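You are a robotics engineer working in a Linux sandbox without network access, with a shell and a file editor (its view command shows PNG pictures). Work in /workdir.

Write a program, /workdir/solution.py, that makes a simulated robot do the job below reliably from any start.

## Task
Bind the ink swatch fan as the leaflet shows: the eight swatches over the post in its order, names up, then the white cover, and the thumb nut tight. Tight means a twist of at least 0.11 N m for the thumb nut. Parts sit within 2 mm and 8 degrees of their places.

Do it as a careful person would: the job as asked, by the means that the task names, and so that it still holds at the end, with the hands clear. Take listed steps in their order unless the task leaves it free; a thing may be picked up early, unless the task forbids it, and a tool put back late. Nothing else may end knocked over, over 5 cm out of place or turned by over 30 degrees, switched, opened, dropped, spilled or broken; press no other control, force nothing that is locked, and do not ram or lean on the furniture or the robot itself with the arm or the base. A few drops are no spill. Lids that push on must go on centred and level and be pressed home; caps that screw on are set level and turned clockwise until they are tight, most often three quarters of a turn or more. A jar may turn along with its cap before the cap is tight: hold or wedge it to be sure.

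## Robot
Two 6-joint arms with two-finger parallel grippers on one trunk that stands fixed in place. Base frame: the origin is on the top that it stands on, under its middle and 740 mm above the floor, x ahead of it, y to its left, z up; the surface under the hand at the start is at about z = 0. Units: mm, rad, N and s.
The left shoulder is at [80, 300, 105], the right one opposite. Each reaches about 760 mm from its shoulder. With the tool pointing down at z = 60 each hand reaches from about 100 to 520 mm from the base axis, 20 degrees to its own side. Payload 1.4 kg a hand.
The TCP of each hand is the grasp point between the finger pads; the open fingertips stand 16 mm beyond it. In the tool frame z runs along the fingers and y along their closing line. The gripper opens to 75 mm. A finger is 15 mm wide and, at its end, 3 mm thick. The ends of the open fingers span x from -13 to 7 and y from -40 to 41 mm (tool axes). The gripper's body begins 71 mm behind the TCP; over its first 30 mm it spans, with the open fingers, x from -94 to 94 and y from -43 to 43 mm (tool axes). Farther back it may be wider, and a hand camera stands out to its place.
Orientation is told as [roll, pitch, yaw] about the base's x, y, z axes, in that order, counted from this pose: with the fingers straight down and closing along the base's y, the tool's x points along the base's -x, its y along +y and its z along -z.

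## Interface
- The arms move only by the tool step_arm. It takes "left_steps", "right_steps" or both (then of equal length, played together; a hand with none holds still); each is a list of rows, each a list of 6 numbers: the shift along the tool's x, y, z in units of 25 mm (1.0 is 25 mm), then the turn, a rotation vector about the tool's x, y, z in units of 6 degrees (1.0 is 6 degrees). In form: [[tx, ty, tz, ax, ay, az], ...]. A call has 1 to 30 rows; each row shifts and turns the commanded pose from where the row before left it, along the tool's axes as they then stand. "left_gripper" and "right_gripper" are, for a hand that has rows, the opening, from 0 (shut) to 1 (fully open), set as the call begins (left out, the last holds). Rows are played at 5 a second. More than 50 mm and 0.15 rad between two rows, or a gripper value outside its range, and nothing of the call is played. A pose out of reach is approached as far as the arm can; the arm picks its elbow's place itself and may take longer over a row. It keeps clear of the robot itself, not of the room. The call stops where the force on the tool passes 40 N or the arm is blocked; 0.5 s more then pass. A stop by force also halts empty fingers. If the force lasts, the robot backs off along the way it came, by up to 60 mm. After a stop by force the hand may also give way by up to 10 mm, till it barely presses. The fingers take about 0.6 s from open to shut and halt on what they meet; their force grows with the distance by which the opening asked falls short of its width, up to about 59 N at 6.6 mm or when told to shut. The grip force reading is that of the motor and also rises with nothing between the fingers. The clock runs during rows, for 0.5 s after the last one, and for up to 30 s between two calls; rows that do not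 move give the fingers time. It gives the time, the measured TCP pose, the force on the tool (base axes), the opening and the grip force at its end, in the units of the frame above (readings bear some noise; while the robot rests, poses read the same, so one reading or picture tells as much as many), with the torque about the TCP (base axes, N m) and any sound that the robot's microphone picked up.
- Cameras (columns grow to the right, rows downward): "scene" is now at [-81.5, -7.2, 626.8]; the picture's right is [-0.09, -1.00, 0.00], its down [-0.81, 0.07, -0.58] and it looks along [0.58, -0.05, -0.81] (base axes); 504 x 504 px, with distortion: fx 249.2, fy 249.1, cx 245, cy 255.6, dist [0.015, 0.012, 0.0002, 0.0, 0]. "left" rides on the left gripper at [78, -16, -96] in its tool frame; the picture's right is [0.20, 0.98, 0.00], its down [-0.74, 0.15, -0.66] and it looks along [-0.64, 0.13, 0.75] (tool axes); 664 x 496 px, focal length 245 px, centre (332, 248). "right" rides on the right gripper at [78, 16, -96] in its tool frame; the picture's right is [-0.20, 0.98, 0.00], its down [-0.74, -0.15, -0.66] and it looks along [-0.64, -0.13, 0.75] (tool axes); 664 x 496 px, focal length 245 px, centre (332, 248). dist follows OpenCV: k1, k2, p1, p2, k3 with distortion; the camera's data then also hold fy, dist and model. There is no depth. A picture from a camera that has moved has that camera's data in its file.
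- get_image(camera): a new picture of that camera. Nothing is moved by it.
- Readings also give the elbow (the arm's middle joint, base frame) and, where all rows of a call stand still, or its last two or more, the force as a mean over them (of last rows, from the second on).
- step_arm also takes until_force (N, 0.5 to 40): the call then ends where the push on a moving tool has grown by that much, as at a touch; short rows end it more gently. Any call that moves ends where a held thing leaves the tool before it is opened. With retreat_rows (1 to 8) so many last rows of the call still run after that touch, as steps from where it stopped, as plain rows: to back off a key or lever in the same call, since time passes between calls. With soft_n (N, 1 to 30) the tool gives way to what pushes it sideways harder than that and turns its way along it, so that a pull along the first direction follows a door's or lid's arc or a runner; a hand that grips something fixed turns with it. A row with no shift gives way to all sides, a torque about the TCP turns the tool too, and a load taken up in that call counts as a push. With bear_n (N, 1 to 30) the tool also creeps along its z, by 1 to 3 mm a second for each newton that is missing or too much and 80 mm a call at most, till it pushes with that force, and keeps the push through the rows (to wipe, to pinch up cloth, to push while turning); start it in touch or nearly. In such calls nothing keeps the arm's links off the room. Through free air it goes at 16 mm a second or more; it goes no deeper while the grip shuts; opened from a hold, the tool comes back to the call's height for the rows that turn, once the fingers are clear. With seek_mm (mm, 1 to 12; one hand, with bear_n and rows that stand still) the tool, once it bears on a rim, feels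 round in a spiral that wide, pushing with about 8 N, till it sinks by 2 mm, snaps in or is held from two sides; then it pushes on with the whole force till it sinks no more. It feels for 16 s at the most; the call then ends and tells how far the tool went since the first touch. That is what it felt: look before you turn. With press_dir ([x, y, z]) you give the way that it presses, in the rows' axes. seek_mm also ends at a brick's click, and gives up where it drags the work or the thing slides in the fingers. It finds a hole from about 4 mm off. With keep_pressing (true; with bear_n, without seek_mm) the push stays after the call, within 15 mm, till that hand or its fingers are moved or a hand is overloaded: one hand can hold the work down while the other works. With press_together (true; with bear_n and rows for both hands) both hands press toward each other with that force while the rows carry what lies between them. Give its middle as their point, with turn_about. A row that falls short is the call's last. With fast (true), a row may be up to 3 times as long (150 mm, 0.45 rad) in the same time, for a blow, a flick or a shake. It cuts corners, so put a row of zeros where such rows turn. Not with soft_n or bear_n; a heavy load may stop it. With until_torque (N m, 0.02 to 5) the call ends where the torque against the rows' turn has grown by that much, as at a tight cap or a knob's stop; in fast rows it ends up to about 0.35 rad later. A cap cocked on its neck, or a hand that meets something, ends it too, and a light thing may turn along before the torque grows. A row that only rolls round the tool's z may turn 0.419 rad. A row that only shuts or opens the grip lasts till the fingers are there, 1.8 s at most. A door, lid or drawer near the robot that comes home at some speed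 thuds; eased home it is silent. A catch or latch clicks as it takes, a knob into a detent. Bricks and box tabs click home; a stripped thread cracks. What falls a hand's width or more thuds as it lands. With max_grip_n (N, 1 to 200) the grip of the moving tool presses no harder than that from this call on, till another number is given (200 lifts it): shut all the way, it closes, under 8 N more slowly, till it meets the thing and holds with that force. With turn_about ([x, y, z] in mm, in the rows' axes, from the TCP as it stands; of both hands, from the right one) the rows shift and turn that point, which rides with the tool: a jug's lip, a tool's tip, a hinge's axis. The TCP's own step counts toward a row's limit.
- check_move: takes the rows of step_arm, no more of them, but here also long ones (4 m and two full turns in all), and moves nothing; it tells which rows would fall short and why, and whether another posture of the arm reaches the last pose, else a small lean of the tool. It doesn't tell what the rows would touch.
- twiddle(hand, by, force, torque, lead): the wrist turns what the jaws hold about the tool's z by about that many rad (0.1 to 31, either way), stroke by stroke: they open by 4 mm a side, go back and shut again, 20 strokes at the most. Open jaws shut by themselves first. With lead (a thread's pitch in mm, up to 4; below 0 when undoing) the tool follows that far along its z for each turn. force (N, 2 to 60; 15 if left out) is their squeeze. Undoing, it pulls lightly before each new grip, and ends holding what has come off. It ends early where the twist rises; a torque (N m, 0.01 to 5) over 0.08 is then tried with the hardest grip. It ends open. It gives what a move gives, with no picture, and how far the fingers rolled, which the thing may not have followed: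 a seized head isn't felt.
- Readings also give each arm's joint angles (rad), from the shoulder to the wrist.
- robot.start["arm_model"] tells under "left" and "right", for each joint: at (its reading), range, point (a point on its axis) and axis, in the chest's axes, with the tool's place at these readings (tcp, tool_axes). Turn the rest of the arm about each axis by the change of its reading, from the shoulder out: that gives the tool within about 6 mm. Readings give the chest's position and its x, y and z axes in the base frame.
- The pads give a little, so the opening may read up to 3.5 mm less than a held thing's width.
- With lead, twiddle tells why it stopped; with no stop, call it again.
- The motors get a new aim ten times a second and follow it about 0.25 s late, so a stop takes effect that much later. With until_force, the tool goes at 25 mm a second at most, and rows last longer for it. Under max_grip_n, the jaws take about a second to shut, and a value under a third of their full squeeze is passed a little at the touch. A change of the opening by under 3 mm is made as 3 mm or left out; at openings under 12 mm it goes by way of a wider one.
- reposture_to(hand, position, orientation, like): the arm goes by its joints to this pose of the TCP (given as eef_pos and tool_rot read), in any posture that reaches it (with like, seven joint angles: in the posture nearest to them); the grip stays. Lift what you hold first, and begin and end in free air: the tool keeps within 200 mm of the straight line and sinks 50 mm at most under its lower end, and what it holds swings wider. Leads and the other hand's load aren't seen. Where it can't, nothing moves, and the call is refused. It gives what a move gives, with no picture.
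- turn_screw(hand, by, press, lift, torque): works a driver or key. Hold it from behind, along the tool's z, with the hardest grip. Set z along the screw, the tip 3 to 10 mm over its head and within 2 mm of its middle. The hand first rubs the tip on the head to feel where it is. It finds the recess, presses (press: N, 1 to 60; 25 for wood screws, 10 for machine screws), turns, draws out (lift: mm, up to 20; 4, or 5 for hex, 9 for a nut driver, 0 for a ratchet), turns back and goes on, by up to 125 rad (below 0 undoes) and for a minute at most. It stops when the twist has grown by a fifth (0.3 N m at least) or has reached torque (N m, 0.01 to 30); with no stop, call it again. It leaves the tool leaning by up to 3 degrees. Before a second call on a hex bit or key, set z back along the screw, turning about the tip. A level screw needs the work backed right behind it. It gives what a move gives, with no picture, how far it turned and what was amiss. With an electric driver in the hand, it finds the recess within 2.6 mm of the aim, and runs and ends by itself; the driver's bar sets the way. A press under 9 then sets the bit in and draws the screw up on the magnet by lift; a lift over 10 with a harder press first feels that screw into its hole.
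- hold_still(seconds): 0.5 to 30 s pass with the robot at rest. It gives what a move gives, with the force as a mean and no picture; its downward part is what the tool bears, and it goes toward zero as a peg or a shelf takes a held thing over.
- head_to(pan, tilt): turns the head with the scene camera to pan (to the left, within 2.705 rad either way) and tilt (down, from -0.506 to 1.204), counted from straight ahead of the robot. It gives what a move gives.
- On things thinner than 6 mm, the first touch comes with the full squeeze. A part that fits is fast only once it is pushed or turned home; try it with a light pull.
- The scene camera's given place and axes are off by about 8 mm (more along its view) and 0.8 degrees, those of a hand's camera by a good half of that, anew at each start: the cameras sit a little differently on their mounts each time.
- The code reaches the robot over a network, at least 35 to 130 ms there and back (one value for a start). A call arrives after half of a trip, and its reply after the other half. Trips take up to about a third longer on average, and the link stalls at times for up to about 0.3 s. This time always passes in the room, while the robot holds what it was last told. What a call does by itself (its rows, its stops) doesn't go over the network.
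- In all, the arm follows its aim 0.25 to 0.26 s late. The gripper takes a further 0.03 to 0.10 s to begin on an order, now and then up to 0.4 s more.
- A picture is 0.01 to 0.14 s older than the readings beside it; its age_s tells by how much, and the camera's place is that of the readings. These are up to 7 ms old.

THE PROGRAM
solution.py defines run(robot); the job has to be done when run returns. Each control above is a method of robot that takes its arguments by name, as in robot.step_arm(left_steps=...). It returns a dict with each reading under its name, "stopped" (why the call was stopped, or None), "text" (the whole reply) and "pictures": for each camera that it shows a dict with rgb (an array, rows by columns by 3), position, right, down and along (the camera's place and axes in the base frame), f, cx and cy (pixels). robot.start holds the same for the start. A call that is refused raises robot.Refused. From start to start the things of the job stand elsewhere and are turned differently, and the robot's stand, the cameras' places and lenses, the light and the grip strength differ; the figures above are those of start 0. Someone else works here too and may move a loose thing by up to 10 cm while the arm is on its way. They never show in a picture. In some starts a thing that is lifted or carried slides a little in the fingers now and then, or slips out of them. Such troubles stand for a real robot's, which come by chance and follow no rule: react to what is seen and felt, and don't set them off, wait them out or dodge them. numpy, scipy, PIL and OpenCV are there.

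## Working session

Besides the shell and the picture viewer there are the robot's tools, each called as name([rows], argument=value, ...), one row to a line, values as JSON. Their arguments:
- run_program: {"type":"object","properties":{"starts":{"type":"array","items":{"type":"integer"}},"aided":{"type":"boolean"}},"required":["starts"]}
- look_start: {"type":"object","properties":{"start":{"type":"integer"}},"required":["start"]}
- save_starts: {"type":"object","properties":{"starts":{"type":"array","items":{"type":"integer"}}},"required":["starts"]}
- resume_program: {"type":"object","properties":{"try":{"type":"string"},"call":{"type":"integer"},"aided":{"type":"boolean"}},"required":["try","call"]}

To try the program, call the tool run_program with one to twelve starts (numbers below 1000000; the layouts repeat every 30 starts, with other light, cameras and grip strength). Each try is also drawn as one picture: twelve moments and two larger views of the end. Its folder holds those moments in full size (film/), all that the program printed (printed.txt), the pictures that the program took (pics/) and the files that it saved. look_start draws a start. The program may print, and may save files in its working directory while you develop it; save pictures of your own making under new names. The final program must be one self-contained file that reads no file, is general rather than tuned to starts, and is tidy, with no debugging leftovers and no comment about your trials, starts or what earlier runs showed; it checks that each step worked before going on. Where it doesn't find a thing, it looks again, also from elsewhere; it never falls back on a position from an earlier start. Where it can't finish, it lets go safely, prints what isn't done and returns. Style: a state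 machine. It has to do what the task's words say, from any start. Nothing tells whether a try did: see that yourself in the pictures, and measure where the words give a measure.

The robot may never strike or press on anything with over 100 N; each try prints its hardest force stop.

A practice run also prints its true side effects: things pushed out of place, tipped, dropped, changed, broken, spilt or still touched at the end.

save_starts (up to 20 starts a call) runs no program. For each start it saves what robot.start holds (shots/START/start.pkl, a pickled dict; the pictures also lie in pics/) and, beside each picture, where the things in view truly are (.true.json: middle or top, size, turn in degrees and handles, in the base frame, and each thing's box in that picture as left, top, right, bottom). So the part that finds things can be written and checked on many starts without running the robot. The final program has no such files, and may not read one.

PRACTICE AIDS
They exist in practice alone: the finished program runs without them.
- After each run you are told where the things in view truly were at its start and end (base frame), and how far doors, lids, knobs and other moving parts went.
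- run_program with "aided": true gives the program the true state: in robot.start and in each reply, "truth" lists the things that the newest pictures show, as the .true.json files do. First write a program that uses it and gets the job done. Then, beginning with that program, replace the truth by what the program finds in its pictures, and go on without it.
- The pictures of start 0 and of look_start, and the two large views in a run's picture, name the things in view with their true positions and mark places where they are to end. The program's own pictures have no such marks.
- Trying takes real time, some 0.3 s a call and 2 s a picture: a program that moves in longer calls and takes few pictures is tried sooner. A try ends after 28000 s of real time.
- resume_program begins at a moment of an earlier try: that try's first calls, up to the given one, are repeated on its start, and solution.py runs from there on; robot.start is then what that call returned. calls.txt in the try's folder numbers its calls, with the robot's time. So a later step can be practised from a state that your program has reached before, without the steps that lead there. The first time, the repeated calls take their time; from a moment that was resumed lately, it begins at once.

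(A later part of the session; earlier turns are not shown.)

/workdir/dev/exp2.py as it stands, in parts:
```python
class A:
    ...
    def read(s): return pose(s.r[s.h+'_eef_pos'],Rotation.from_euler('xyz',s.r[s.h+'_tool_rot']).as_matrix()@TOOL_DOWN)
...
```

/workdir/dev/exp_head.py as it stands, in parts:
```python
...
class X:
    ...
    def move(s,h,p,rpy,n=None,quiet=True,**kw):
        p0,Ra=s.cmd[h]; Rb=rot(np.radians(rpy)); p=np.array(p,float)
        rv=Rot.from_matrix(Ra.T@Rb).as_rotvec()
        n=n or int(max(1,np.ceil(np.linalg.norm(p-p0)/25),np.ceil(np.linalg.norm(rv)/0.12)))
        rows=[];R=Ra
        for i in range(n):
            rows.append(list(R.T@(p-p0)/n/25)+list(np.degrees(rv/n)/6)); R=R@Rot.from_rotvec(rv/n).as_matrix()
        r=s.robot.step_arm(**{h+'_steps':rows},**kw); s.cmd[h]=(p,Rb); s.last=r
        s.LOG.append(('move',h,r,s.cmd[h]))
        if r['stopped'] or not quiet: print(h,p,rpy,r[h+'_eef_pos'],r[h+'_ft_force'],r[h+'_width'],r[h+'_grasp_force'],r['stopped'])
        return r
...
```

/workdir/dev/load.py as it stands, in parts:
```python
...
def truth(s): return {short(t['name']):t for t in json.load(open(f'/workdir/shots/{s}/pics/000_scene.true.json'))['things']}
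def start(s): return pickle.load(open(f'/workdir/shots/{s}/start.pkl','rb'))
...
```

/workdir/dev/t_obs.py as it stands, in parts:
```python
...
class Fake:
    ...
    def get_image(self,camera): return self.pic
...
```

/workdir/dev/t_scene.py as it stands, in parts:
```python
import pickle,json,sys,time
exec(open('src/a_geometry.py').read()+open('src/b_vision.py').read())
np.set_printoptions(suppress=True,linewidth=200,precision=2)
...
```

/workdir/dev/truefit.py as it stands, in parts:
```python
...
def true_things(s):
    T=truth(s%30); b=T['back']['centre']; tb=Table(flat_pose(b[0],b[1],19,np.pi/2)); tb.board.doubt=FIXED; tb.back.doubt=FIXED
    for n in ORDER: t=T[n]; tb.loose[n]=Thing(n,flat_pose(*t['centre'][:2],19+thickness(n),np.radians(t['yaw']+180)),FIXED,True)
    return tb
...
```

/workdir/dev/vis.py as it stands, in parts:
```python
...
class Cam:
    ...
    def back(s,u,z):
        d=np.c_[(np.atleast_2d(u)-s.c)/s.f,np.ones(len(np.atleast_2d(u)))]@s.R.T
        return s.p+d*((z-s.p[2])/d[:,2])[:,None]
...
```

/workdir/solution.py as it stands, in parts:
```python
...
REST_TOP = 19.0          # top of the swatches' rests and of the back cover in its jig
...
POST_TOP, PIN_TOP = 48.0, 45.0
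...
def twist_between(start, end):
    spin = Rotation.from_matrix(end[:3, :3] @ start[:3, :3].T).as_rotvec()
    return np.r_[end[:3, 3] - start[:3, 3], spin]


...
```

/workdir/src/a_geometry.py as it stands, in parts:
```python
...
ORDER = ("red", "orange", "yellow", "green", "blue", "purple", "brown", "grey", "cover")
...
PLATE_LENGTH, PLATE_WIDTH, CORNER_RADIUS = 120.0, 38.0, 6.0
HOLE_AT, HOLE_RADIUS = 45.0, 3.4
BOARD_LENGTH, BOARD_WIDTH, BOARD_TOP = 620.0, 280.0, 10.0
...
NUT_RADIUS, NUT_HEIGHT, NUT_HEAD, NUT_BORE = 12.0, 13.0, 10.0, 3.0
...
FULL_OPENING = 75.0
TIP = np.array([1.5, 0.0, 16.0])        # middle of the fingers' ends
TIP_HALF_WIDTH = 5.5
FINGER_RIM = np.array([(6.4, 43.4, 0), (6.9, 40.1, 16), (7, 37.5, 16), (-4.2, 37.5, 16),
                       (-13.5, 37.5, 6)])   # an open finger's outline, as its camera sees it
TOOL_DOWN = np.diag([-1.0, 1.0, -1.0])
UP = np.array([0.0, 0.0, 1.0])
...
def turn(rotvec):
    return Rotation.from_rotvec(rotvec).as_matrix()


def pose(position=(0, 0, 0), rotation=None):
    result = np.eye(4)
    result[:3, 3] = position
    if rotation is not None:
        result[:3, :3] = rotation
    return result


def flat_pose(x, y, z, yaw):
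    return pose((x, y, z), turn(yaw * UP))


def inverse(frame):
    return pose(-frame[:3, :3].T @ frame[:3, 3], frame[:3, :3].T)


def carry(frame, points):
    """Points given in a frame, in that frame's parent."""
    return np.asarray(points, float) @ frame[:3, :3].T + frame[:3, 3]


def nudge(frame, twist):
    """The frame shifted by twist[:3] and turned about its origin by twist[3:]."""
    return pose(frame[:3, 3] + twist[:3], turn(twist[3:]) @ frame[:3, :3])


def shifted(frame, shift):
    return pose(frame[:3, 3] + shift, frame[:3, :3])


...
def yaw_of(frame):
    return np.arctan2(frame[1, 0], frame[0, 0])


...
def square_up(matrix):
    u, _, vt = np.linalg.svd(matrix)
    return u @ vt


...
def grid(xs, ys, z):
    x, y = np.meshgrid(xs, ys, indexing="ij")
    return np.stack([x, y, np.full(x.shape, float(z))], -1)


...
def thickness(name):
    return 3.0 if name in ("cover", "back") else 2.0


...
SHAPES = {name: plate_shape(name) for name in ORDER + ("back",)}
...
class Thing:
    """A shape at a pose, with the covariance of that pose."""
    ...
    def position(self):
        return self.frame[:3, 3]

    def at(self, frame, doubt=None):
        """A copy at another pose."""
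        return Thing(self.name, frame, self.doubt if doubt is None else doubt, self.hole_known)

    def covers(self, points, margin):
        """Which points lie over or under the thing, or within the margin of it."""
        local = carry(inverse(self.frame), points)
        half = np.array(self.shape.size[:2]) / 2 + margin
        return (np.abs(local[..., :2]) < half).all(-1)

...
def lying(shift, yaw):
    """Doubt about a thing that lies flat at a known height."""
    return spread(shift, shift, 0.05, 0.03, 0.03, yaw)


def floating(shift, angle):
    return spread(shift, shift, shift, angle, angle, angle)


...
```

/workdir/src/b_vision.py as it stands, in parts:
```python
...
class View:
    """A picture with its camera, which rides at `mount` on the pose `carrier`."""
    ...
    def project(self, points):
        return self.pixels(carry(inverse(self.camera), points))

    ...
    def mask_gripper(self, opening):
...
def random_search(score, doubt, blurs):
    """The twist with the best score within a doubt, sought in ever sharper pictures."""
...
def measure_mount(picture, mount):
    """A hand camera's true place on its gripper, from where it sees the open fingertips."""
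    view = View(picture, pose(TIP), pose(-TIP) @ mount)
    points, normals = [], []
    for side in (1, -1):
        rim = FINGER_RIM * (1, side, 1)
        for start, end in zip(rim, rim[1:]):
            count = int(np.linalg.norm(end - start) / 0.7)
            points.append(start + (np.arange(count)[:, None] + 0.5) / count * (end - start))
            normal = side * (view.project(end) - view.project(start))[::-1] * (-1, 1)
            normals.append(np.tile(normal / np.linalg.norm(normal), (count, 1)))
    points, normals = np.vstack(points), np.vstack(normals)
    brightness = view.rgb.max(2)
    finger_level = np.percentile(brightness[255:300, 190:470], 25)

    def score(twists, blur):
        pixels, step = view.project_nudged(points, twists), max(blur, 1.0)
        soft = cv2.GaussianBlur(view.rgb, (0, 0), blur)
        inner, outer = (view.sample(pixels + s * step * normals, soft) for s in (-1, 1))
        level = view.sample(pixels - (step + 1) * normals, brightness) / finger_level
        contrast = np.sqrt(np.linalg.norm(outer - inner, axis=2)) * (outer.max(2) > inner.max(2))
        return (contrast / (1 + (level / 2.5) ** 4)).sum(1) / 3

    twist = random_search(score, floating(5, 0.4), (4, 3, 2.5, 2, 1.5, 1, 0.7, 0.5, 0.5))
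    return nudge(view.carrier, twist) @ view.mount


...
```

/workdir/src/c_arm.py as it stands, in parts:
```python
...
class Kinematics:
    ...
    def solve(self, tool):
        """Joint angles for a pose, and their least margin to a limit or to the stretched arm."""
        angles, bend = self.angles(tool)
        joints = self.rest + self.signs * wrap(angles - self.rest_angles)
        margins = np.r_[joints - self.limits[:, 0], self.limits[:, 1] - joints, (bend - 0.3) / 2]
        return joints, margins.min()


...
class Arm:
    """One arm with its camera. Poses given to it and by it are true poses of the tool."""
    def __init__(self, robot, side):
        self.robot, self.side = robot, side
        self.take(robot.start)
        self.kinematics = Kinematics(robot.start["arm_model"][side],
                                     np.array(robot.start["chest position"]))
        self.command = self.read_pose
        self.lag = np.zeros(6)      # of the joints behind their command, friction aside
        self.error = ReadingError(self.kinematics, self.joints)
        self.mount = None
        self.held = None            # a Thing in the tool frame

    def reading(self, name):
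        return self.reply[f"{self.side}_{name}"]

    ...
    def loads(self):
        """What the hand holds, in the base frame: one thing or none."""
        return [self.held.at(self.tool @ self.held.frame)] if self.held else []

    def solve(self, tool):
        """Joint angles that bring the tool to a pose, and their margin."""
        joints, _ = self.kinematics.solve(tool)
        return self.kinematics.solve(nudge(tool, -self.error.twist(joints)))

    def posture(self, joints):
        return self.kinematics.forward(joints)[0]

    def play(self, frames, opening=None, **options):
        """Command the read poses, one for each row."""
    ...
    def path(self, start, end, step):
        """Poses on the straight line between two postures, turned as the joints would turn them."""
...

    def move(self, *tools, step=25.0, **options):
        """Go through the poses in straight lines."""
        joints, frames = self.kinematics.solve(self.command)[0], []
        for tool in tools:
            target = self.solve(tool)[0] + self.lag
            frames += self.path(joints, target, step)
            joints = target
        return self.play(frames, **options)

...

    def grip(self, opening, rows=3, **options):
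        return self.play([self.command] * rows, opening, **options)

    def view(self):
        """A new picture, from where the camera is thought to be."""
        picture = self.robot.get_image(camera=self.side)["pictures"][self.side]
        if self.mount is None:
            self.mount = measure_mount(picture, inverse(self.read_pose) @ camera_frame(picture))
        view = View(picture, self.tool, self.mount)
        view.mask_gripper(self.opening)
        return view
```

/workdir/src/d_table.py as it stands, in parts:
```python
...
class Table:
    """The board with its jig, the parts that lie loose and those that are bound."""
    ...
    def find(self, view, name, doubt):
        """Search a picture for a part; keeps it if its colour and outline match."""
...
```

```bash
cd /workdir; python3 - <<'E'
a=open('src/a_geometry.py').read()
a=a.replace('''TIP = np.array([1.5, 0.0, 16.0])        # middle of the fingers' ends
TIP_HALF_WIDTH = 5.5
''','''TIP = np.array([0.0, 0.0, 16.0])        # between the fingers' ends
''')
a=a.replace('''TOOL_DOWN =''','''LEFT_CAMERA_AT = np.array([78.4, -16.3, -96.6])     # the right one is its mirror image
LEFT_CAMERA_AXES = np.array([(0.2029, 0.9792, 0), (-0.7383, 0.1531, -0.6569), (-0.6432, 0.1332, 0.754)]).T
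TOOL_DOWN =''')
a=a.replace('''    def covers(self''','''    def corners(self):
        length, width, height = self.shape.size
        return carry(self.frame, [(x * length / 2, y * width / 2, z)
                                  for x in (-1, 1) for y in (-1, 1) for z in (0, -height)])

    def covers(self''')
open('src/a_geometry.py','w').write(a)

b=open('src/b_vision.py').read()
b=b.replace('''    """A hand camera's true place on its gripper, from where it sees the open fingertips."""''','''    """A hand camera's twist about the fingertips from its nominal mount, with the hand wide open."""''')
b=b.replace('''    twist = random_search(score, floating(5, 0.4), (4, 3, 2.5, 2, 1.5, 1, 0.7, 0.5, 0.5))
    return nudge(view.carrier, twist) @ view.mount
''','''    return random_search(score, floating(5, 0.4), (4, 3, 2.5, 2, 1.5, 1, 0.7, 0.5, 0.5))
''')
open('src/b_vision.py','w').write(b)

c=open('src/c_arm.py').read()
c=c.replace('''        self.mount = None
''','''        self.outside = 1 if side == "left" else -1
        mirror = np.array([1, self.outside, 1])
        self.nominal_mount = pose(LEFT_CAMERA_AT * mirror, square_up(
            LEFT_CAMERA_AXES * mirror[:, None] * (self.outside, 1, 1)))
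        self.mount_twists = [measure_mount(robot.start["pictures"][side], self.nominal_mount)]
''')
i=c.index('        if self.mount is None:')
c=c[:i]+'''        if len(self.mount_twists) < 3 and self.opening > FULL_OPENING - 0.5:
            self.mount_twists.append(measure_mount(picture, self.nominal_mount))
        mount = nudge(pose(TIP), np.median(self.mount_twists, 0)) @ pose(-TIP) @ self.nominal_mount
        view = View(picture, self.tool, mount)
        view.mask_gripper(self.opening)
        return view
'''
i,j=c.index('    def move(self'),c.index('    def grip(self')
c=c[:i]+'''    def route(self, targets, step):
        joints, frames = self.kinematics.solve(self.command)[0], []
        for target in targets:
            frames += self.path(joints, target, step)
            joints = target
        return frames

    def move(self, *tools, step=25.0, **options):
        """Go through the poses in straight lines."""
        return self.play(self.route([self.solve(tool)[0] + self.lag for tool in tools], step), **options)

    def arrive(self, *tools, step=25.0, **options):
        """Go through the poses, and reach the last with every joint coming from the same side.

        So the joints' friction and play are the same each time, and their lag can be learned.
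        """
        friction = self.friction(tools[-1])
        targets = [self.solve(tool)[0] + self.lag for tool in tools]
        last_rows = [self.posture(targets[-1] + share * friction) for share in (-2.5, -0.5, 0.4, 0.8, 1, 1)]
        targets[-1] = targets[-1] - 2.5 * friction
        if not self.play(self.route(targets, step) + last_rows, **options):
            return False
        lag = self.kinematics.solve(self.command)[0] - self.joints - friction
        reached = np.abs(lag - self.lag).max() < 0.04
        if reached:
            self.lag = lag
        return reached

    def sink(self, tool, step=4.0, **options):
        """Go on downwards to a pose after arriving over it."""
        frames = self.route([self.solve(tool)[0] + self.lag + self.friction(tool)], step)
        return self.play(frames + frames[-1:], **options)

'''+c[j:]
open('src/c_arm.py','w').write(c)
E
cat > src/e_plan.py <<'E'


# ---------------------------------------------------------------- planning

TRAVEL_HEIGHT = 60.0        # of the fingertips and the load, over the post
THREADING_HOLD = 40.0       # where along a plate it is held for threading: beside its hole
PITCHES = np.radians([0, -8, -15, -22, -29])
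FINGER_ENDS = np.array([(x, y, 16.0) for x in (-4.2, 7) for y in (-20, 20)])


def grip_width(name):
    return 2 * NUT_RADIUS if name == "nut" else PLATE_WIDTH


def clear_opening(name):
    return grip_width(name) + 14


def gripper_points(name):
    """Points on the gripper's underside, from shut on a part to opened around it."""
    inner, outer = grip_width(name) / 2 + 1, clear_opening(name) / 2 + 3
    fingers = [(x, side * y, z) for z in np.arange(16, -63, -6.0) for side in (1, -1)
               for x in np.linspace(-4.2 - 0.9 * (16 - z), 7 + 0.1 * (16 - z), 2 + int((16 - z) / 8))
               for y in (inner, outer + 0.25 * (16 - z))]
    body = grid(np.linspace(-98, 98, 17), np.linspace(-66, 66, 12), -60).reshape(-1, 3)
    return np.vstack([fingers, body])


GRIPPER = {name: gripper_points(name) for name in PARTS}


def raised(tool, held=None):
    """The pose lifted to the height at which the hand travels."""
    points = carry(tool, FINGER_ENDS if held is None else np.vstack([FINGER_ENDS, held.corners()]))
    return shifted(tool, max(TRAVEL_HEIGHT - points[:, 2].min(), 0) * UP)


class Grasp:
    """A way for an arm to hold a part; yaw, pitch and the place along it are in the part's frame."""

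    def __init__(self, arm, yaw, pitch, along):
        self.arm, self.pitch, self.along = arm, pitch, along
        self.spin = turn(yaw * UP) @ turn((0, pitch, 0)) @ TOOL_DOWN

    def tool(self, part, floor=-np.inf):
        """The tool's pose on a part, with the fingers' ends no lower than the floor."""
        depth = NUT_HEAD - 1.5 if part.name == "nut" else thickness(part.name) + 2
        tool = part.frame @ pose((self.along, 0, -depth) - self.spin @ TIP, self.spin)
        return shifted(tool, max(floor - carry(tool, FINGER_ENDS)[:, 2].min(), 0) * UP)


class Planner:
    """Chooses how to take a part and, if need be, where to lay it out for a better hold."""

    def __init__(self, table, arms):
        self.table, self.arms = table, arms

    def floor(self, part):
        """The height of the board or the table under a part."""
        local = carry(inverse(self.table.jig), part.corners())
        over_board = (np.abs(local[:, :2]) < (BOARD_LENGTH / 2, BOARD_WIDTH / 2)).all(1).any()
        return BOARD_TOP if over_board and part.corners()[:, 2].min() > BOARD_TOP - 3 else 0.0

    def freedom(self, grasp, part, floor):
        """The arm's margin to its limits at and over a grasp; below 0 if the hand would collide."""
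        tool = grasp.tool(part, floor)
        margin = grasp.arm.solve(tool)[1]
        if margin < 0:
            return margin
        points = carry(tool, GRIPPER[part.name])
        if (points[:, 2] < self.table.heights(points, part.name) - 1.5).any():
            return -1.0
        return min(margin, grasp.arm.solve(raised(tool))[1])

    def seat(self, name):
        """A part at its place in the jig."""
        base = self.table.back.frame
        if name == "nut":
            base = base @ pose((HOLE_AT, 0, 0))
        top = self.table.top.position[2] + SHAPES[name].size[2]
        return Thing(name, flat_pose(*base[:2, 3], top, yaw_of(base)), lying(0.6, 0.6), True)

    def threading_grasps(self, name):
        """Holds that keep the hole in the camera's view, with their margins at the post."""
        seat = self.seat(name)
        grasps = [Grasp(arm, np.pi, pitch, THREADING_HOLD) for arm in self.arms for pitch in PITCHES]
        rated = [(min(grasp.arm.solve(tool)[1] for tool in (grasp.tool(seat), raised(grasp.tool(seat)))),
                  grasp) for grasp in grasps]
        return [(margin, grasp) for margin, grasp in rated if margin > 0]

    def best(self, rated_grasps, parts, least):
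        """The grasp that suits all the poses of a part best, if its margin is at least `least`."""
        best_score, best_grasp = -np.inf, None
        for margin, grasp in rated_grasps:
            for part in parts:
                if margin >= least:
                    margin = min(margin, self.freedom(grasp, part, self.floor(part)))
            score = min(margin, 0.25) - 0.25 * abs(grasp.pitch) - 0.001 * abs(grasp.along)
            if margin >= least and score > best_score:
                best_score, best_grasp = score, grasp
        return best_grasp

    def free_places(self, name):
        """Poses at which a part can lie on the bare board, those nearest the jig first."""
        jig, (length, width, height) = self.table.jig, SHAPES[name].size
        outline = grid(np.linspace(-length / 2 - 6, length / 2 + 6, 12),
                       np.linspace(-width / 2 - 10, width / 2 + 10, 6), 0).reshape(-1, 3)
        centres = carry(jig, grid(np.arange(-140, 141, 14.0), np.arange(-112, 113, 14.0), 0)).reshape(-1, 3)
        places = []
        for yaw in yaw_of(jig) + np.radians(np.arange(0, 360, 15)):
            points = centres[:, None] + outline @ turn(yaw * UP).T
            heights = self.table.heights(points.reshape(-1, 3), name).reshape(len(centres), -1)
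            places += [flat_pose(*centre[:2], BOARD_TOP + height, yaw)
                       for centre in centres[(heights == BOARD_TOP).all(1)]]
        return sorted(places, key=lambda place: np.linalg.norm(place[:2, 3] - jig[:2, 3] + (70, 0)))

    def plan(self, part):
        """A grasp and where to lay the part out, or None for straight to the post; else None."""
        threading = self.threading_grasps(part.name)
        carrying = [Grasp(arm, yaw, pitch, along) for arm in self.arms for yaw in (0, np.pi)
                    for pitch in PITCHES[::2] for along in (0, -35, 35)]
        carrying = [(self.freedom(grasp, part, self.floor(part)), grasp) for grasp in carrying]
        for least in (0.15, 0.08, 0.03):
            grasp = self.best(threading, [part], least)
            if grasp:
                return grasp, None
            if max([0] + [margin for margin, _ in threading]) < least:
                continue
            for place in self.free_places(part.name):
                laid = part.at(place)
                grasp = self.best(threading, [laid], least) and self.best(carrying, [laid], least)
                if grasp:
                    return grasp, place
        return None
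E
cat > dev/t_plan.py <<'E'
exec(open('dev/truefit.py').read().split("if __name__")[0])
seen=set()
for s in range(30):
    b=tuple(truth(s)['back']['centre'][:2])
    if b in seen: continue
    seen.add(b); st=start(s)
    class Fake: start=st
    arms=[Arm(Fake,h) for h in('left','right')]; tb=true_things(s); tb.rests=list(tb.loose.values()); P=Planner(tb,arms); o=[]; t0=time.time()
    th=[f'{m:.2f}' for m,g in P.threading_grasps('red')]
    for n in ORDER:
        r=P.plan(tb.loose[n])
        if r is None: o.append(n+' NONE')
        else:
            g,pl=r; o.append(f"{n[:3]}:{g.arm.side[0]}{np.degrees(g.pitch):.0f}/{g.along:.0f}"+('' if pl is None else f"→({pl[0,3]-b[0]:.0f},{pl[1,3]-b[1]:.0f},{np.degrees(yaw_of(pl)):.0f}){np.degrees(P.plan(tb.loose[n].at(pl))[0].pitch):.0f}"))
        tb.bound.append(P.seat(n)); del tb.loose[n]
    print(b,th,*o,round(time.time()-t0,1))
E
python3 dev/t_plan.py
```

```text
(320.0, -90.0) ['0.03', '0.26', '0.35', '0.44', '0.52'] red:l-8/40 ora:r-15/-35→(-70,0,90)-8 yel:r0/0→(70,28,105)-15 gre:l-8/40 blu:r0/0→(-70,0,90)-8 purple NONE bro:r0/0→(70,28,105)-22 gre:r-15/0→(-70,0,90)-8 cov:l-8/40 6.5
(270.0, -40.0) ['0.27', '0.43', '0.56', '0.62', '0.68'] red:l0/40 ora:r-15/-35→(-70,0,90)0 yel:r0/0→(84,-14,105)-8 gre:l0/40 blu:r0/0→(-70,0,90)0 purple NONE bro:r0/0→(84,-14,105)-8 gre:r-29/0→(-70,0,90)0 cov:l0/40 7.5
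(320.0, 10.0) ['0.30', '0.42', '0.53', '0.62', '0.67'] red:l0/40 ora:l0/0→(84,14,75)-8 yel:r0/0→(84,-28,105)-8 gre:l0/40 blu:r0/0→(-70,0,90)0 pur:l0/0→(84,14,75)-8 bro:l-29/40 gre:l0/35→(70,-14,75)-8 cov:l0/40 5.2
(320.0, 60.0) ['0.36', '0.45', '0.54', '0.61', '0.69'] red:l0/40 ora:l0/0→(70,-14,75)0 yel:r-15/35→(84,-0,-105)0 gre:l0/40 blu:r0/-35→(-70,0,90)0 pur:l0/0→(70,-14,75)0 bro:l-22/40 gre:l0/35→(70,-14,75)0 cov:l0/40 4.6
(270.0, 60.0) ['0.39', '0.49', '0.57', '0.65', '0.73'] red:l0/40 ora:l0/0→(84,-0,75)0 yel:l-29/40 gre:l0/40 blu:l0/0→(-70,0,90)0 pur:l0/0→(84,-0,75)0 bro:l-8/40 gre:l0/35→(70,-14,75)0 cov:l0/40 3.7
(370.0, 10.0) ['0.22', '0.35', '0.46', '0.52', '0.57'] red:l0/40 ora:l0/0→(84,28,75)-29 yel:r0/0→(84,-28,105)-22 gre:l0/40 blu:r0/-35→(-70,0,90)0 pur:l0/0→(84,28,75)-29 bro:r0/0→(84,-28,105)-22 gre:l0/35→(-84,28,75)0 cov:l0/40 15.3
(370.0, 60.0) ['0.29', '0.39', '0.48', '0.55', '0.62'] red:l0/40 ora:l0/0→(-70,28,75)0 yel:r-29/35→(84,28,-105)0 gre:l0/40 blu:r-15/0→(-70,0,90)0 pur:l0/0→(-70,28,75)-15 bro:l-29/40 gre:l0/35→(-84,0,75)0 cov:l0/40 3.7
(270.0, 10.0) ['0.35', '0.48', '0.58', '0.69', '0.75'] red:l0/40 ora:r-29/-35→(-70,0,90)0 yel:r0/0→(84,-28,105)-8 gre:l0/40 blu:l0/40 pur:l0/0→(84,14,75)0 bro:l-29/40 gre:l0/35→(84,-0,75)0 cov:l0/40 6.7
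(320.0, -40.0) ['0.20', '0.37', '0.47', '0.54', '0.60'] red:l-8/40 ora:r-29/0→(-70,0,90)-8 yel:r0/0→(70,14,105)-8 gre:l-8/40 blu:r0/0→(-70,0,90)-8 pur:l0/0→(84,28,75)-8 bro:r0/0→(84,-0,105)-15 gre:r-29/0→(-70,0,90)-8 cov:l-8/40 5.4
(270.0, -90.0) ['0.15', '0.35', '0.45', '0.53', '0.60'] red:l-8/40 ora:r-15/0→(-70,0,90)-8 yel:r0/0→(70,14,105)-8 gre:l-8/40 blu:r0/0→(-70,0,90)-8 purple NONE bro:r0/0→(70,28,105)-22 gre:r-15/0→(-70,0,90)-8 cov:l-8/40 6.6
(370.0, 110.0) ['0.34', '0.41', '0.47', '0.52', '0.57'] red:l0/40 ora:l0/0→(-84,0,75)0 yel:l-29/40 gre:l0/40 blu:r-15/-35→(-70,0,90)0 pur:l0/0→(-84,0,75)0 bro:l-15/40 gre:l0/35→(-84,0,75)0 cov:l0/40 1.9
(370.0, -40.0) ['0.08', '0.27', '0.36', '0.43', '0.50'] red:l-8/40 ora:r-29/-35→(-70,0,90)-8 yel:r0/0→(70,28,105)-15 gre:l-8/40 blu:r0/0→(-70,0,90)-8 purple NONE bro:r0/0→(70,28,105)-22 gre:r-29/-35→(-70,0,90)-8 cov:l-8/40 9.3
```

```bash
cd /workdir; python3 - <<'E'
e=open('src/e_plan.py').read()
i,j=e.index('    def free_places'),e.index('    def plan(')
e=e[:i]+'''    def free_places(self, name):
        """Poses at which a part can lie on the bare board, those nearest the jig first."""
        jig, (length, width, height) = self.table.jig, SHAPES[name].size
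        outline = grid(np.linspace(-length / 2 - 3, length / 2 + 3, 11),
                       np.linspace(-width / 2 - 6, width / 2 + 6, 5), 0).reshape(-1, 3)
        inner = (np.abs(outline[:, :2]) < (0.45 * length, 0.45 * width)).all(1)
        centres = carry(jig, grid(np.arange(-140, 141, 20.0), np.arange(-110, 111, 10.0), 0)).reshape(-1, 3)
        places = []
        for yaw in yaw_of(jig) + np.radians(np.arange(0, 360, 15)):
            points = centres[:, None] + outline @ turn(yaw * UP).T
            heights = self.table.heights(points.reshape(-1, 3), name).reshape(len(centres), -1)
            free = (heights <= BOARD_TOP).all(1) & (heights[:, inner] == BOARD_TOP).all(1)
            places += [flat_pose(*centre[:2], BOARD_TOP + height, yaw) for centre in centres[free]]
        return sorted(places, key=lambda place: np.linalg.norm(place[:2, 3] - jig[:2, 3] + (80, 0)))

'''+e[j:]
open('src/e_plan.py','w').write(e)
E
python3 dev/t_plan.py
cat > src/f_job.py <<'E'


# ---------------------------------------------------------------- the job

GRIP_FORCE = 25.0
PRESS_DEPTH = 3.0       # how far the command goes into the board to keep the fingertips on it


class Job:
    """A state machine: each state is a method that returns the next one."""

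    def __init__(self, robot):
        self.robot = robot
        self.arms = [Arm(robot, "left"), Arm(robot, "right")]
        self.table = self.planner = self.grasp = self.place = None
        self.attempts = dict.fromkeys(PARTS, 0)

    @property
    def name(self):
        """The part that is next."""
        return PARTS[len(self.table.bound)]

    @property
    def part(self):
        return self.table.loose.get(self.name)

    # ------------------------------------------------------------ moves

    def travel(self, arm, tool, **options):
        """Go up, across and down to a pose, with the other arm out of the way."""
        for other in self.arms:
            if other is not arm and np.linalg.norm(other.tool[:2, 3] - tool[:2, 3]) < 330:
                self.park(other)
        return arm.arrive(raised(arm.tool, arm.held), raised(tool, arm.held), tool, **options)

    def park(self, arm):
        home = pose((230, 440 * arm.outside, 140), TOOL_DOWN)
        arm.move(shifted(raised(arm.tool, arm.held), 15 * UP), home, step=35, opening=FULL_OPENING)

    def look_at(self, point):
        """Look at a point on the table with the arm that gets over it best."""
        options = []
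        for arm in self.arms:
            heading = np.arctan2(*(point[:2] - arm.kinematics.points[0, :2])[::-1])
            for pitch in PITCHES:
                tool = pose((*point[:2], 105), turn(heading * UP) @ turn((0, pitch, 0)) @ TOOL_DOWN)
                options.append((min(arm.solve(tool)[1], 0.2) + 0.2 * pitch + 1e-5 * arm.outside * point[1], arm, tool))
        _, arm, tool = max(options, key=lambda option: option[0])
        self.travel(arm, tool, opening=FULL_OPENING)
        return self.table.observe(arm)

    # ------------------------------------------------------------ states

    def survey(self):
        self.park(self.arms[0])
        self.table = survey(self.robot.get_image(camera="scene")["pictures"]["scene"])
        self.planner = Planner(self.table, self.arms)
        return self.calibrate

    def calibrate(self):
        for offset in ((-30, -190), (40, -150), (30, 220), (-40, 160)):
            view = self.look_at(self.table.jig[:3, 3] + (*offset, 0))
            for name in PARTS:
                if name not in self.table.loose:
                    self.table.find(view, name, ROUGHLY)
        return self.locate

    def locate(self):
        if not self.part.hole_known or self.part.doubt is not CLOSELY:
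            self.look_at(self.part.position)
        return self.plan

    def plan(self):
        self.attempts[self.name] += 1
        if self.attempts[self.name] > 3:
            return None
        self.grasp, self.place = self.planner.plan(self.part)
        log("plan", self.name, self.grasp.arm.side, np.degrees(self.grasp.pitch), self.grasp.along, None if self.place is None else (self.place[:3, 3], np.degrees(yaw_of(self.place))))
        return self.pick

    def pick(self):
        arm, part = self.grasp.arm, self.part
        floor = self.planner.floor(part)
        self.travel(arm, shifted(self.grasp.tool(part, floor), 22 * UP), opening=clear_opening(part.name))
        self.table.observe(arm)
        for _ in range(3):
            over = shifted(self.grasp.tool(part, floor), 5 * UP)
            arm.arrive(over)
            self.table.observe(arm)
            tool = self.grasp.tool(part, floor)
            miss = twist_between(arm.tool, shifted(tool, 5 * UP))
            log("pick miss", tw(miss))
            if np.linalg.norm(miss[:3]) < 1.5 and np.linalg.norm(miss[3:]) < 0.012:
                break
        on_floor = carry(tool, FINGER_ENDS)[:, 2].min() < floor + 0.5
        arm.sink(shifted(tool, -PRESS_DEPTH * on_floor * UP))
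        log("sunk", tw(twist_between(tool, arm.tool)), arm.reading("ft_force"))
        arm.grip(0, rows=6, max_grip_n=GRIP_FORCE)
        log("grip", arm.opening, arm.reading("grasp_force"), tw(twist_between(tool, arm.tool)))
        del self.table.loose[part.name]
        arm.held = part.at(inverse(self.grasp.tool(part, floor)) @ part.frame)
        expected = arm.held.frame
        arm.move(shifted(arm.tool, 25 * UP), step=10)
        view = self.table.observe(arm)
        log("in hand", arm.opening, view.load_match, tw(twist_between(expected, arm.held.frame)))
        if "load" not in view.seen:
            return None
        return self.thread if self.place is None else self.lay_out

    def lay_out(self):
        arm = self.grasp.arm

        def tool():
            level = self.place @ inverse(arm.held.frame)
            return shifted(level, max(BOARD_TOP - carry(level, FINGER_ENDS)[:, 2].min(), 0) * UP)

        self.travel(arm, shifted(tool(), 10 * UP))
        self.table.observe(arm)
        arm.sink(shifted(tool(), 0.5 * UP))
        arm.grip(clear_opening(self.name))
        self.table.loose[self.name], arm.held = arm.held.at(self.place, ABOUT), None
        arm.move(raised(arm.tool))
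        view = self.table.observe(arm)
        log("laid", view.seen, tw(twist_between(self.place, self.part.frame)))
        return self.locate

    def thread(self):
        arm, seat = self.grasp.arm, self.planner.seat(self.name)
        height = seat.shape.size[2]

        def tool(bottom):
            base = self.table.back.frame
            return flat_pose(*base[:2, 3], bottom + height, yaw_of(base)) @ inverse(arm.held.frame)

        def miss():
            return carry(inverse(self.table.back.frame), carry(arm.loads[0].frame, (HOLE_AT, 0, -height))) - (HOLE_AT, 0, POST_TOP - REST_TOP)

        self.travel(arm, tool(POST_TOP + 10))
        self.table.observe(arm)
        for _ in range(4):
            arm.arrive(tool(POST_TOP + 2.5))
            view = self.table.observe(arm)
            log("thread miss", miss(), np.degrees(twist_between(seat.frame, arm.loads[0].frame)[3:]), view.load_match)
            if np.linalg.norm(miss()[:2]) < 0.5:
                break
        arm.sink(tool(POST_TOP - 7), step=2.5)
        view = self.table.observe(arm)
        log("engaged", miss(), np.degrees(twist_between(seat.frame, arm.loads[0].frame)[3:]), view.load_match, arm.reading("ft_force"))
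        if miss()[2] > -3:
            return None
        low = tool(self.table.top.position[2])
        arm.sink(shifted(low, (self.table.top.position[2] + 1 - carry(low, FINGER_ENDS)[:, 2].min()) * UP))
        view = self.table.observe(arm)
        log("lowered", miss(), np.degrees(twist_between(seat.frame, arm.loads[0].frame)[3:]), view.load_match, arm.reading("ft_force"))
        arm.grip(clear_opening(self.name))
        arm.held = None
        self.table.bound.append(seat)
        arm.move(raised(arm.tool))
        view = self.table.observe(arm)
        log("bound", view.seen, tw(twist_between(self.table.back.frame, seat.frame)))
        return self.locate if self.name != "nut" else None


def run(robot):
    state = Job(robot).survey
    while state:
        state = state()
E
cat > dev/shim.py <<'E'


# ---- development only
import pickle, time, os, traceback
np.set_printoptions(suppress=True, linewidth=220, precision=2)
def tw(t): return np.r_[t[:3], np.degrees(t[3:])].round(1)
class Rec:
    def __init__(s, robot): s.r=robot; s.start=robot.start; s.Refused=robot.Refused; s.calls=[]; s.n=0; s.t=0
    def __getattr__(s, name):
        def f(**kw):
            r=getattr(s.r,name)(**kw); s.n+=1; s.t=r.get('time_s',s.t)
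            s.calls.append((name,kw,{**r,'pictures':{c:{k:v for k,v in p.items() if k!='rgb'} for c,p in r.get('pictures',{}).items()}}))
            if r.get('stopped'): log('STOPPED',name,r['stopped'])
            if name not in('step_arm','get_image') or any(k in kw for k in('bear_n','until_force','until_torque')): log('TEXT',name,[l for l in r['text'].split('\n') if not l.startswith(('left_','right_','chest','head','time'))])
            for k in r:
                if 'sound' in k and r[k]: log('SOUND',r[k])
            return r
        return f
REC=None; FIX=[]
def log(*a): print(f'[{REC.n} {REC.t:.0f}s]',*a)
_observe=Table.observe
def observe(self,arm,*a,**k):
    v=_observe(self,arm,*a,**k); d=v.debug
    FIX.append((arm.side,d['joints'],d['twist'],d['remaining'],d['total'],REC.n))
    log('   see',arm.side[0],tw(d['innovation']),f"n{d['tries']}",d['total'],' '.join(f'{n[:3]}{c}/{s}' for n,(c,s) in d['matches'].items()),getattr(v,'load_match',''),{n:round(h,2) for n,h in d['holes'].items()} or '')
    im=v.rgb*(0.6+0.4*v.clear[...,None]); im=cv2.resize(im[:340],None,fx=2,fy=2,interpolation=cv2.INTER_CUBIC).clip(0,255).astype(np.uint8).copy()
    for t in d['things']+([arm.held.at(v.carrier@arm.held.frame)] if arm.held else []):
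        for p in v.project(carry(t.frame,t.shape.points)):
            if np.abs(p).max()<2000: cv2.circle(im,tuple(((p+.5)*2-.5).round().astype(int)),1,(0,255,255),-1)
    os.makedirs('o',exist_ok=True); cv2.imwrite(f'o/{REC.n:03d}.jpg',im[...,::-1],[cv2.IMWRITE_JPEG_QUALITY,88])
    return v
Table.observe=observe
_run=run
def run(robot):
    global REC
    REC=Rec(robot); t0=time.time()
    try: (experiment if 'experiment' in globals() else _run)(REC)
    except Exception: print(traceback.format_exc())
    print('real',round(time.time()-t0),'cpu',round(time.process_time()))
    pickle.dump((robot.start,REC.calls,FIX),open('log.pkl','wb'))
E
cat > dev/build.sh <<'E'
#!/bin/bash
cd /workdir; cat src/*.py dev/shim.py "$@" > solution.py; python3 -m py_compile solution.py && wc -l solution.py
E
chmod +x dev/build.sh; dev/build.sh
```

```text
(320.0, -90.0) ['0.03', '0.26', '0.35', '0.44', '0.52'] red:l-8/40 ora:r-15/-35→(-80,0,90)-8 yel:r0/0→(-90,0,120)-8 gre:l-8/40 blu:r0/0→(-80,0,90)-8 pur:l0/0→(-90,0,180)-8 bro:r0/0→(-90,0,120)-8 gre:r-15/0→(-80,0,90)-8 cov:l-8/40 2.3
(270.0, -40.0) ['0.27', '0.43', '0.56', '0.62', '0.68'] red:l0/40 ora:r-15/-35→(-80,0,90)0 yel:r0/0→(-90,0,135)0 gre:l0/40 blu:r0/0→(-80,0,90)0 pur:l0/0→(-90,0,45)0 bro:r0/0→(-90,0,135)0 gre:r-29/0→(-80,0,90)0 cov:l0/40 2.3
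(320.0, 10.0) ['0.30', '0.42', '0.53', '0.62', '0.67'] red:l0/40 ora:l0/0→(-90,0,-135)0 yel:r0/0→(-90,0,135)0 gre:l0/40 blu:r0/0→(-80,0,90)0 pur:l0/0→(-90,0,-135)0 bro:l-29/40 gre:l0/35→(-90,0,180)0 cov:l0/40 1.9
(320.0, 60.0) ['0.36', '0.45', '0.54', '0.61', '0.69'] red:l0/40 ora:l0/0→(-90,0,-135)0 yel:r0/0→(-90,0,135)0 gre:l0/40 blu:r0/-35→(-80,0,90)0 pur:l0/0→(-90,0,-135)0 bro:l-22/40 gre:l0/0→(-90,0,-135)0 cov:l0/40 1.8
(270.0, 60.0) ['0.39', '0.49', '0.57', '0.65', '0.73'] red:l0/40 ora:l0/0→(-90,0,180)0 yel:l-29/40 gre:l0/40 blu:l0/0→(-80,0,90)0 pur:l0/0→(-90,0,180)0 bro:l-8/40 gre:l0/35→(-90,0,180)0 cov:l0/40 1.5
(370.0, 10.0) ['0.22', '0.35', '0.46', '0.52', '0.57'] red:l0/40 ora:l0/-35→(-90,0,-135)0 yel:r0/0→(-90,0,120)0 gre:l0/40 blu:r0/0→(-80,0,90)0 pur:l0/0→(-90,0,-135)0 bro:r0/35→(-90,0,135)0 gre:l0/0→(-90,0,-135)0 cov:l0/40 2.1
(370.0, 60.0) ['0.29', '0.39', '0.48', '0.55', '0.62'] red:l0/40 ora:l0/-35→(-90,0,-135)0 yel:r0/35→(-90,0,135)0 gre:l0/40 blu:r-15/0→(-80,0,90)0 pur:l0/0→(-90,0,-135)0 bro:l-29/40 gre:l0/35→(-80,0,75)0 cov:l0/40 2.1
(270.0, 10.0) ['0.35', '0.48', '0.58', '0.69', '0.75'] red:l0/40 ora:r-29/-35→(-80,0,90)0 yel:r0/0→(-90,0,135)0 gre:l0/40 blu:l0/40 pur:l0/0→(-90,0,180)0 bro:l-29/40 gre:l0/0→(-90,0,180)0 cov:l0/40 1.8
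(320.0, -40.0) ['0.20', '0.37', '0.47', '0.54', '0.60'] red:l-8/40 ora:r-29/0→(-80,0,90)-8 yel:r0/0→(-90,0,120)-8 gre:l-8/40 blu:r0/0→(-80,0,90)-8 pur:l0/0→(-90,0,-135)0 bro:r0/0→(-90,0,120)-8 gre:r-29/0→(-80,0,90)-8 cov:l-8/40 2.2
(270.0, -90.0) ['0.15', '0.35', '0.45', '0.53', '0.60'] red:l-8/40 ora:r-15/0→(-80,0,90)-8 yel:r0/0→(-90,0,135)-8 gre:l-8/40 blu:r0/0→(-80,0,90)-8 pur:l0/0→(-90,60,180)-8 bro:r0/0→(-90,0,135)-8 gre:r-15/0→(-80,0,90)-8 cov:l-8/40 3.5
(370.0, 110.0) ['0.34', '0.41', '0.47', '0.52', '0.57'] red:l0/40 ora:l0/0→(-80,0,75)0 yel:l-29/40 gre:l0/40 blu:r-15/0→(-80,0,90)0 pur:l0/0→(-80,0,75)0 bro:l-15/40 gre:l0/35→(-80,0,75)0 cov:l0/40 1.5
(370.0, -40.0) ['0.08', '0.27', '0.36', '0.43', '0.50'] red:l-8/40 ora:r-29/-35→(-80,0,90)-8 yel:r0/0→(-90,0,120)-8 gre:l-8/40 blu:r0/0→(-80,0,90)-8 pur:l0/-35→(-90,0,-135)-8 bro:r0/0→(-90,0,120)-8 gre:l0/0→(-90,0,-135)-8 cov:l-8/40 2.3
1302 solution.py
```

run_program(starts=[2])

```text
start 2: the program ran to its end; ended at 51 s after 31 calls; force stops 0; side effects: sf red is still touched; picture: runs/006_start2/film.png
truly, at the start (base frame, mm): red swatch middle [252.0, 135.0, 20.0], turned 0.0 degrees; orange swatch middle [388.0, 135.0, 20.0], turned -180.0 degrees; yellow swatch middle [388.0, -185.0, 20.0], turned 0.0 degrees; green swatch middle [252.0, 275.0, 20.0], turned 0.0 degrees; blue swatch middle [252.0, -115.0, 20.0], turned -180.0 degrees; purple swatch middle [388.0, 275.0, 20.0], turned -180.0 degrees; brown swatch middle [388.0, -115.0, 20.0], turned 0.0 degrees; grey swatch middle [252.0, 205.0, 20.0], turned -180.0 degrees; fan front cover middle [388.0, 205.0, 21.0], turned 0.0 degrees; thumb nut middle [413.0, -233.0, 17.0], turned 114.0 degrees; fan back cover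 middle [320.0, 10.0, 32.0], turned -90.0 degrees; beige project board middle [320.0, 10.0, 23.0], turned -90.0 degrees; leaflet middle [580.0, 10.0, 133.0], turned -90.0 degrees; green t-shirt middle [521.0, 698.0, 34.0], its own corners (two of the hem, then the upper outer ends) [[489.0, 687.0, 13.0], [515.0, 680.0, 5.0], [579.0, 612.0, 5.0], [494.0, 798.0, 6.0]], the middle of its top edge [565.0, 715.0, 6.0], 21% lying open; shirt basket middle [520.0, 700.0, 43.0], turned -90.0 degrees
truly, at the end (base frame, mm): red swatch middle [319.0, 10.0, 48.0], turned -90.0 degrees; orange swatch middle [388.0, 135.0, 20.0], turned 180.0 degrees; yellow swatch middle [388.0, -185.0, 20.0], turned 0.0 degrees; green swatch middle [252.0, 275.0, 20.0], turned 0.0 degrees; blue swatch middle [252.0, -115.0, 20.0], turned 180.0 degrees; purple swatch middle [388.0, 275.0, 20.0], turned 180.0 degrees; brown swatch middle [388.0, -115.0, 20.0], turned 0.0 degrees; grey swatch middle [252.0, 205.0, 20.0], turned 180.0 degrees; fan front cover middle [388.0, 205.0, 21.0], turned 0.0 degrees; thumb nut middle [413.0, -233.0, 17.0], turned 114.0 degrees; fan back cover middle [320.0, 10.0, 32.0], turned -90.0 degrees; beige project board middle [320.0, 10.0, 23.0], turned -90.0 degrees; leaflet middle [580.0, 10.0, 133.0], turned -90.0 degrees
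27 541] boa65/65 blo57/62 bac48/51 red43/43 ora53/53 gre47/47 pur73/79 bro0/0 gre45/45 cov96/96  {'red': np.float32(-1.36), 'orange': np.float32(0.55), 'green': np.float32(-0.81), 'purple': np.float32(0.78), 'grey': np.float32(1.11), 'cover': np.float32(-1.75)}
[11 24s]    see l [-1.5 -0.6  0.7  0.4 -0.2  0.5] n1 [859 915] boa112/112 blo22/43 bac20/36 red107/109 ora108/110 yel55/57 gre72/72 blu83/83 pur102/102 bro37/38 gre94/101 cov47/52  
[11 24s] plan red left 0.0 40.0 None
[13 28s]    see l [ 0.8  0.8 -0.9  0.4 -0.2  0.1] n1 [483 505] boa81/81 blo53/60 bac53/62 red105/110 ora27/27 gre88/89 bro37/37 gre39/39  
[15 30s]    see l [0.1 0.2 0.1 0.1 0.1 0.1] n1 [410 434] boa73/73 blo51/60 bac53/60 red105/110 gre80/83 bro13/13 gre35/35  
[15 30s] pick miss [ 0.5 -0.8  0.4 -0.1 -0.2  0.1]
[16 31s] sunk [ 0.2 -0.7  0.5  0.1  0.   0.4] [-0.2, 0.7, 1.5]
[17 34s] grip 37.4 22.2 [-0.8 -0.4 -1.2  0.3  0.   0.3]
[19 35s]    see l [-0.5 -0.6 -0.4 -0.  -0.2 -0.2] n1 [389 412] boa82/82 blo60/67 bac61/75 ora0/0 gre96/98 bro46/46 gre44/44 ((51, 58), 0.5418106317520142) 
[19 35s] in hand 37.4 ((51, 58), 0.5418106317520142) [-1.3  0.3 -0.9  1.3  0.   0.1]
[21 40s]    see l [-1.   0.8 -0.5 -0.2  0.8  0.1] n1 [252 273] boa67/67 blo50/62 bac16/22 ora92/95 blu22/22 bro5/5 ((44, 59), 0.3680117130279541) 
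[23 42s]    see l [ 0.1 -0.1  0.1  0.  -0.   0.1] n1 [238 251] boa62/62 blo54/61 bac11/16 ora95/96 blu16/16 ((48, 59), 0.34350863099098206) 
[23 42s] thread miss [1.38 0.76 1.68] [0.3  0.13 0.06] ((48, 59), 0.34350863099098206)
[25 45s]    see l [ 0.  -0.   0.1 -0.   0.   0. ] n1 [236 263] boa63/63 blo47/62 bac12/18 ora92/92 blu20/21 bro2/7 ((45, 60), 0.3328533470630646) 
[25 45s] thread miss [-0.34 -1.39  1.99] [-0.06  0.69  0.05] ((45, 60), 0.3328533470630646)
[27 47s]    see l [-0.2 -0.2 -0.3  0.  -0.   0. ] n1 [235 262] boa64/64 blo44/62 bac11/18 ora93/93 blu20/20 bro3/5 ((46, 59), 0.357127845287323) 
[27 47s] thread miss [0.09 0.5  3.81] [-0.45 -0.11 -0.08] ((46, 59), 0.357127845287323)
[29 49s]    see l [-0.2  0.3 -0.1  0.  -0.   0. ] n1 [229 260] boa62/62 blo43/62 bac12/18 ora93/94 blu18/19 bro1/5 ((44, 60), 0.34723976254463196) 
[29 49s] thread miss [0.27 0.35 2.37] [-0.17  0.02  0.07] ((44, 60), 0.34723976254463196)
[31 51s]    see l [-0.1 -0.   0.4  0.   0.  -0. ] n1 [221 245] boa60/60 blo45/61 bac8/16 ora95/95 blu13/13 ((51, 60), 0.35477063059806824) 
[31 51s] engaged [ 0.7   0.94 -0.81] [ 0.25 -0.31 -0.03] ((51, 60), 0.35477063059806824) [0.1, 0.1, 4.3]
real 62 cpu 6
```

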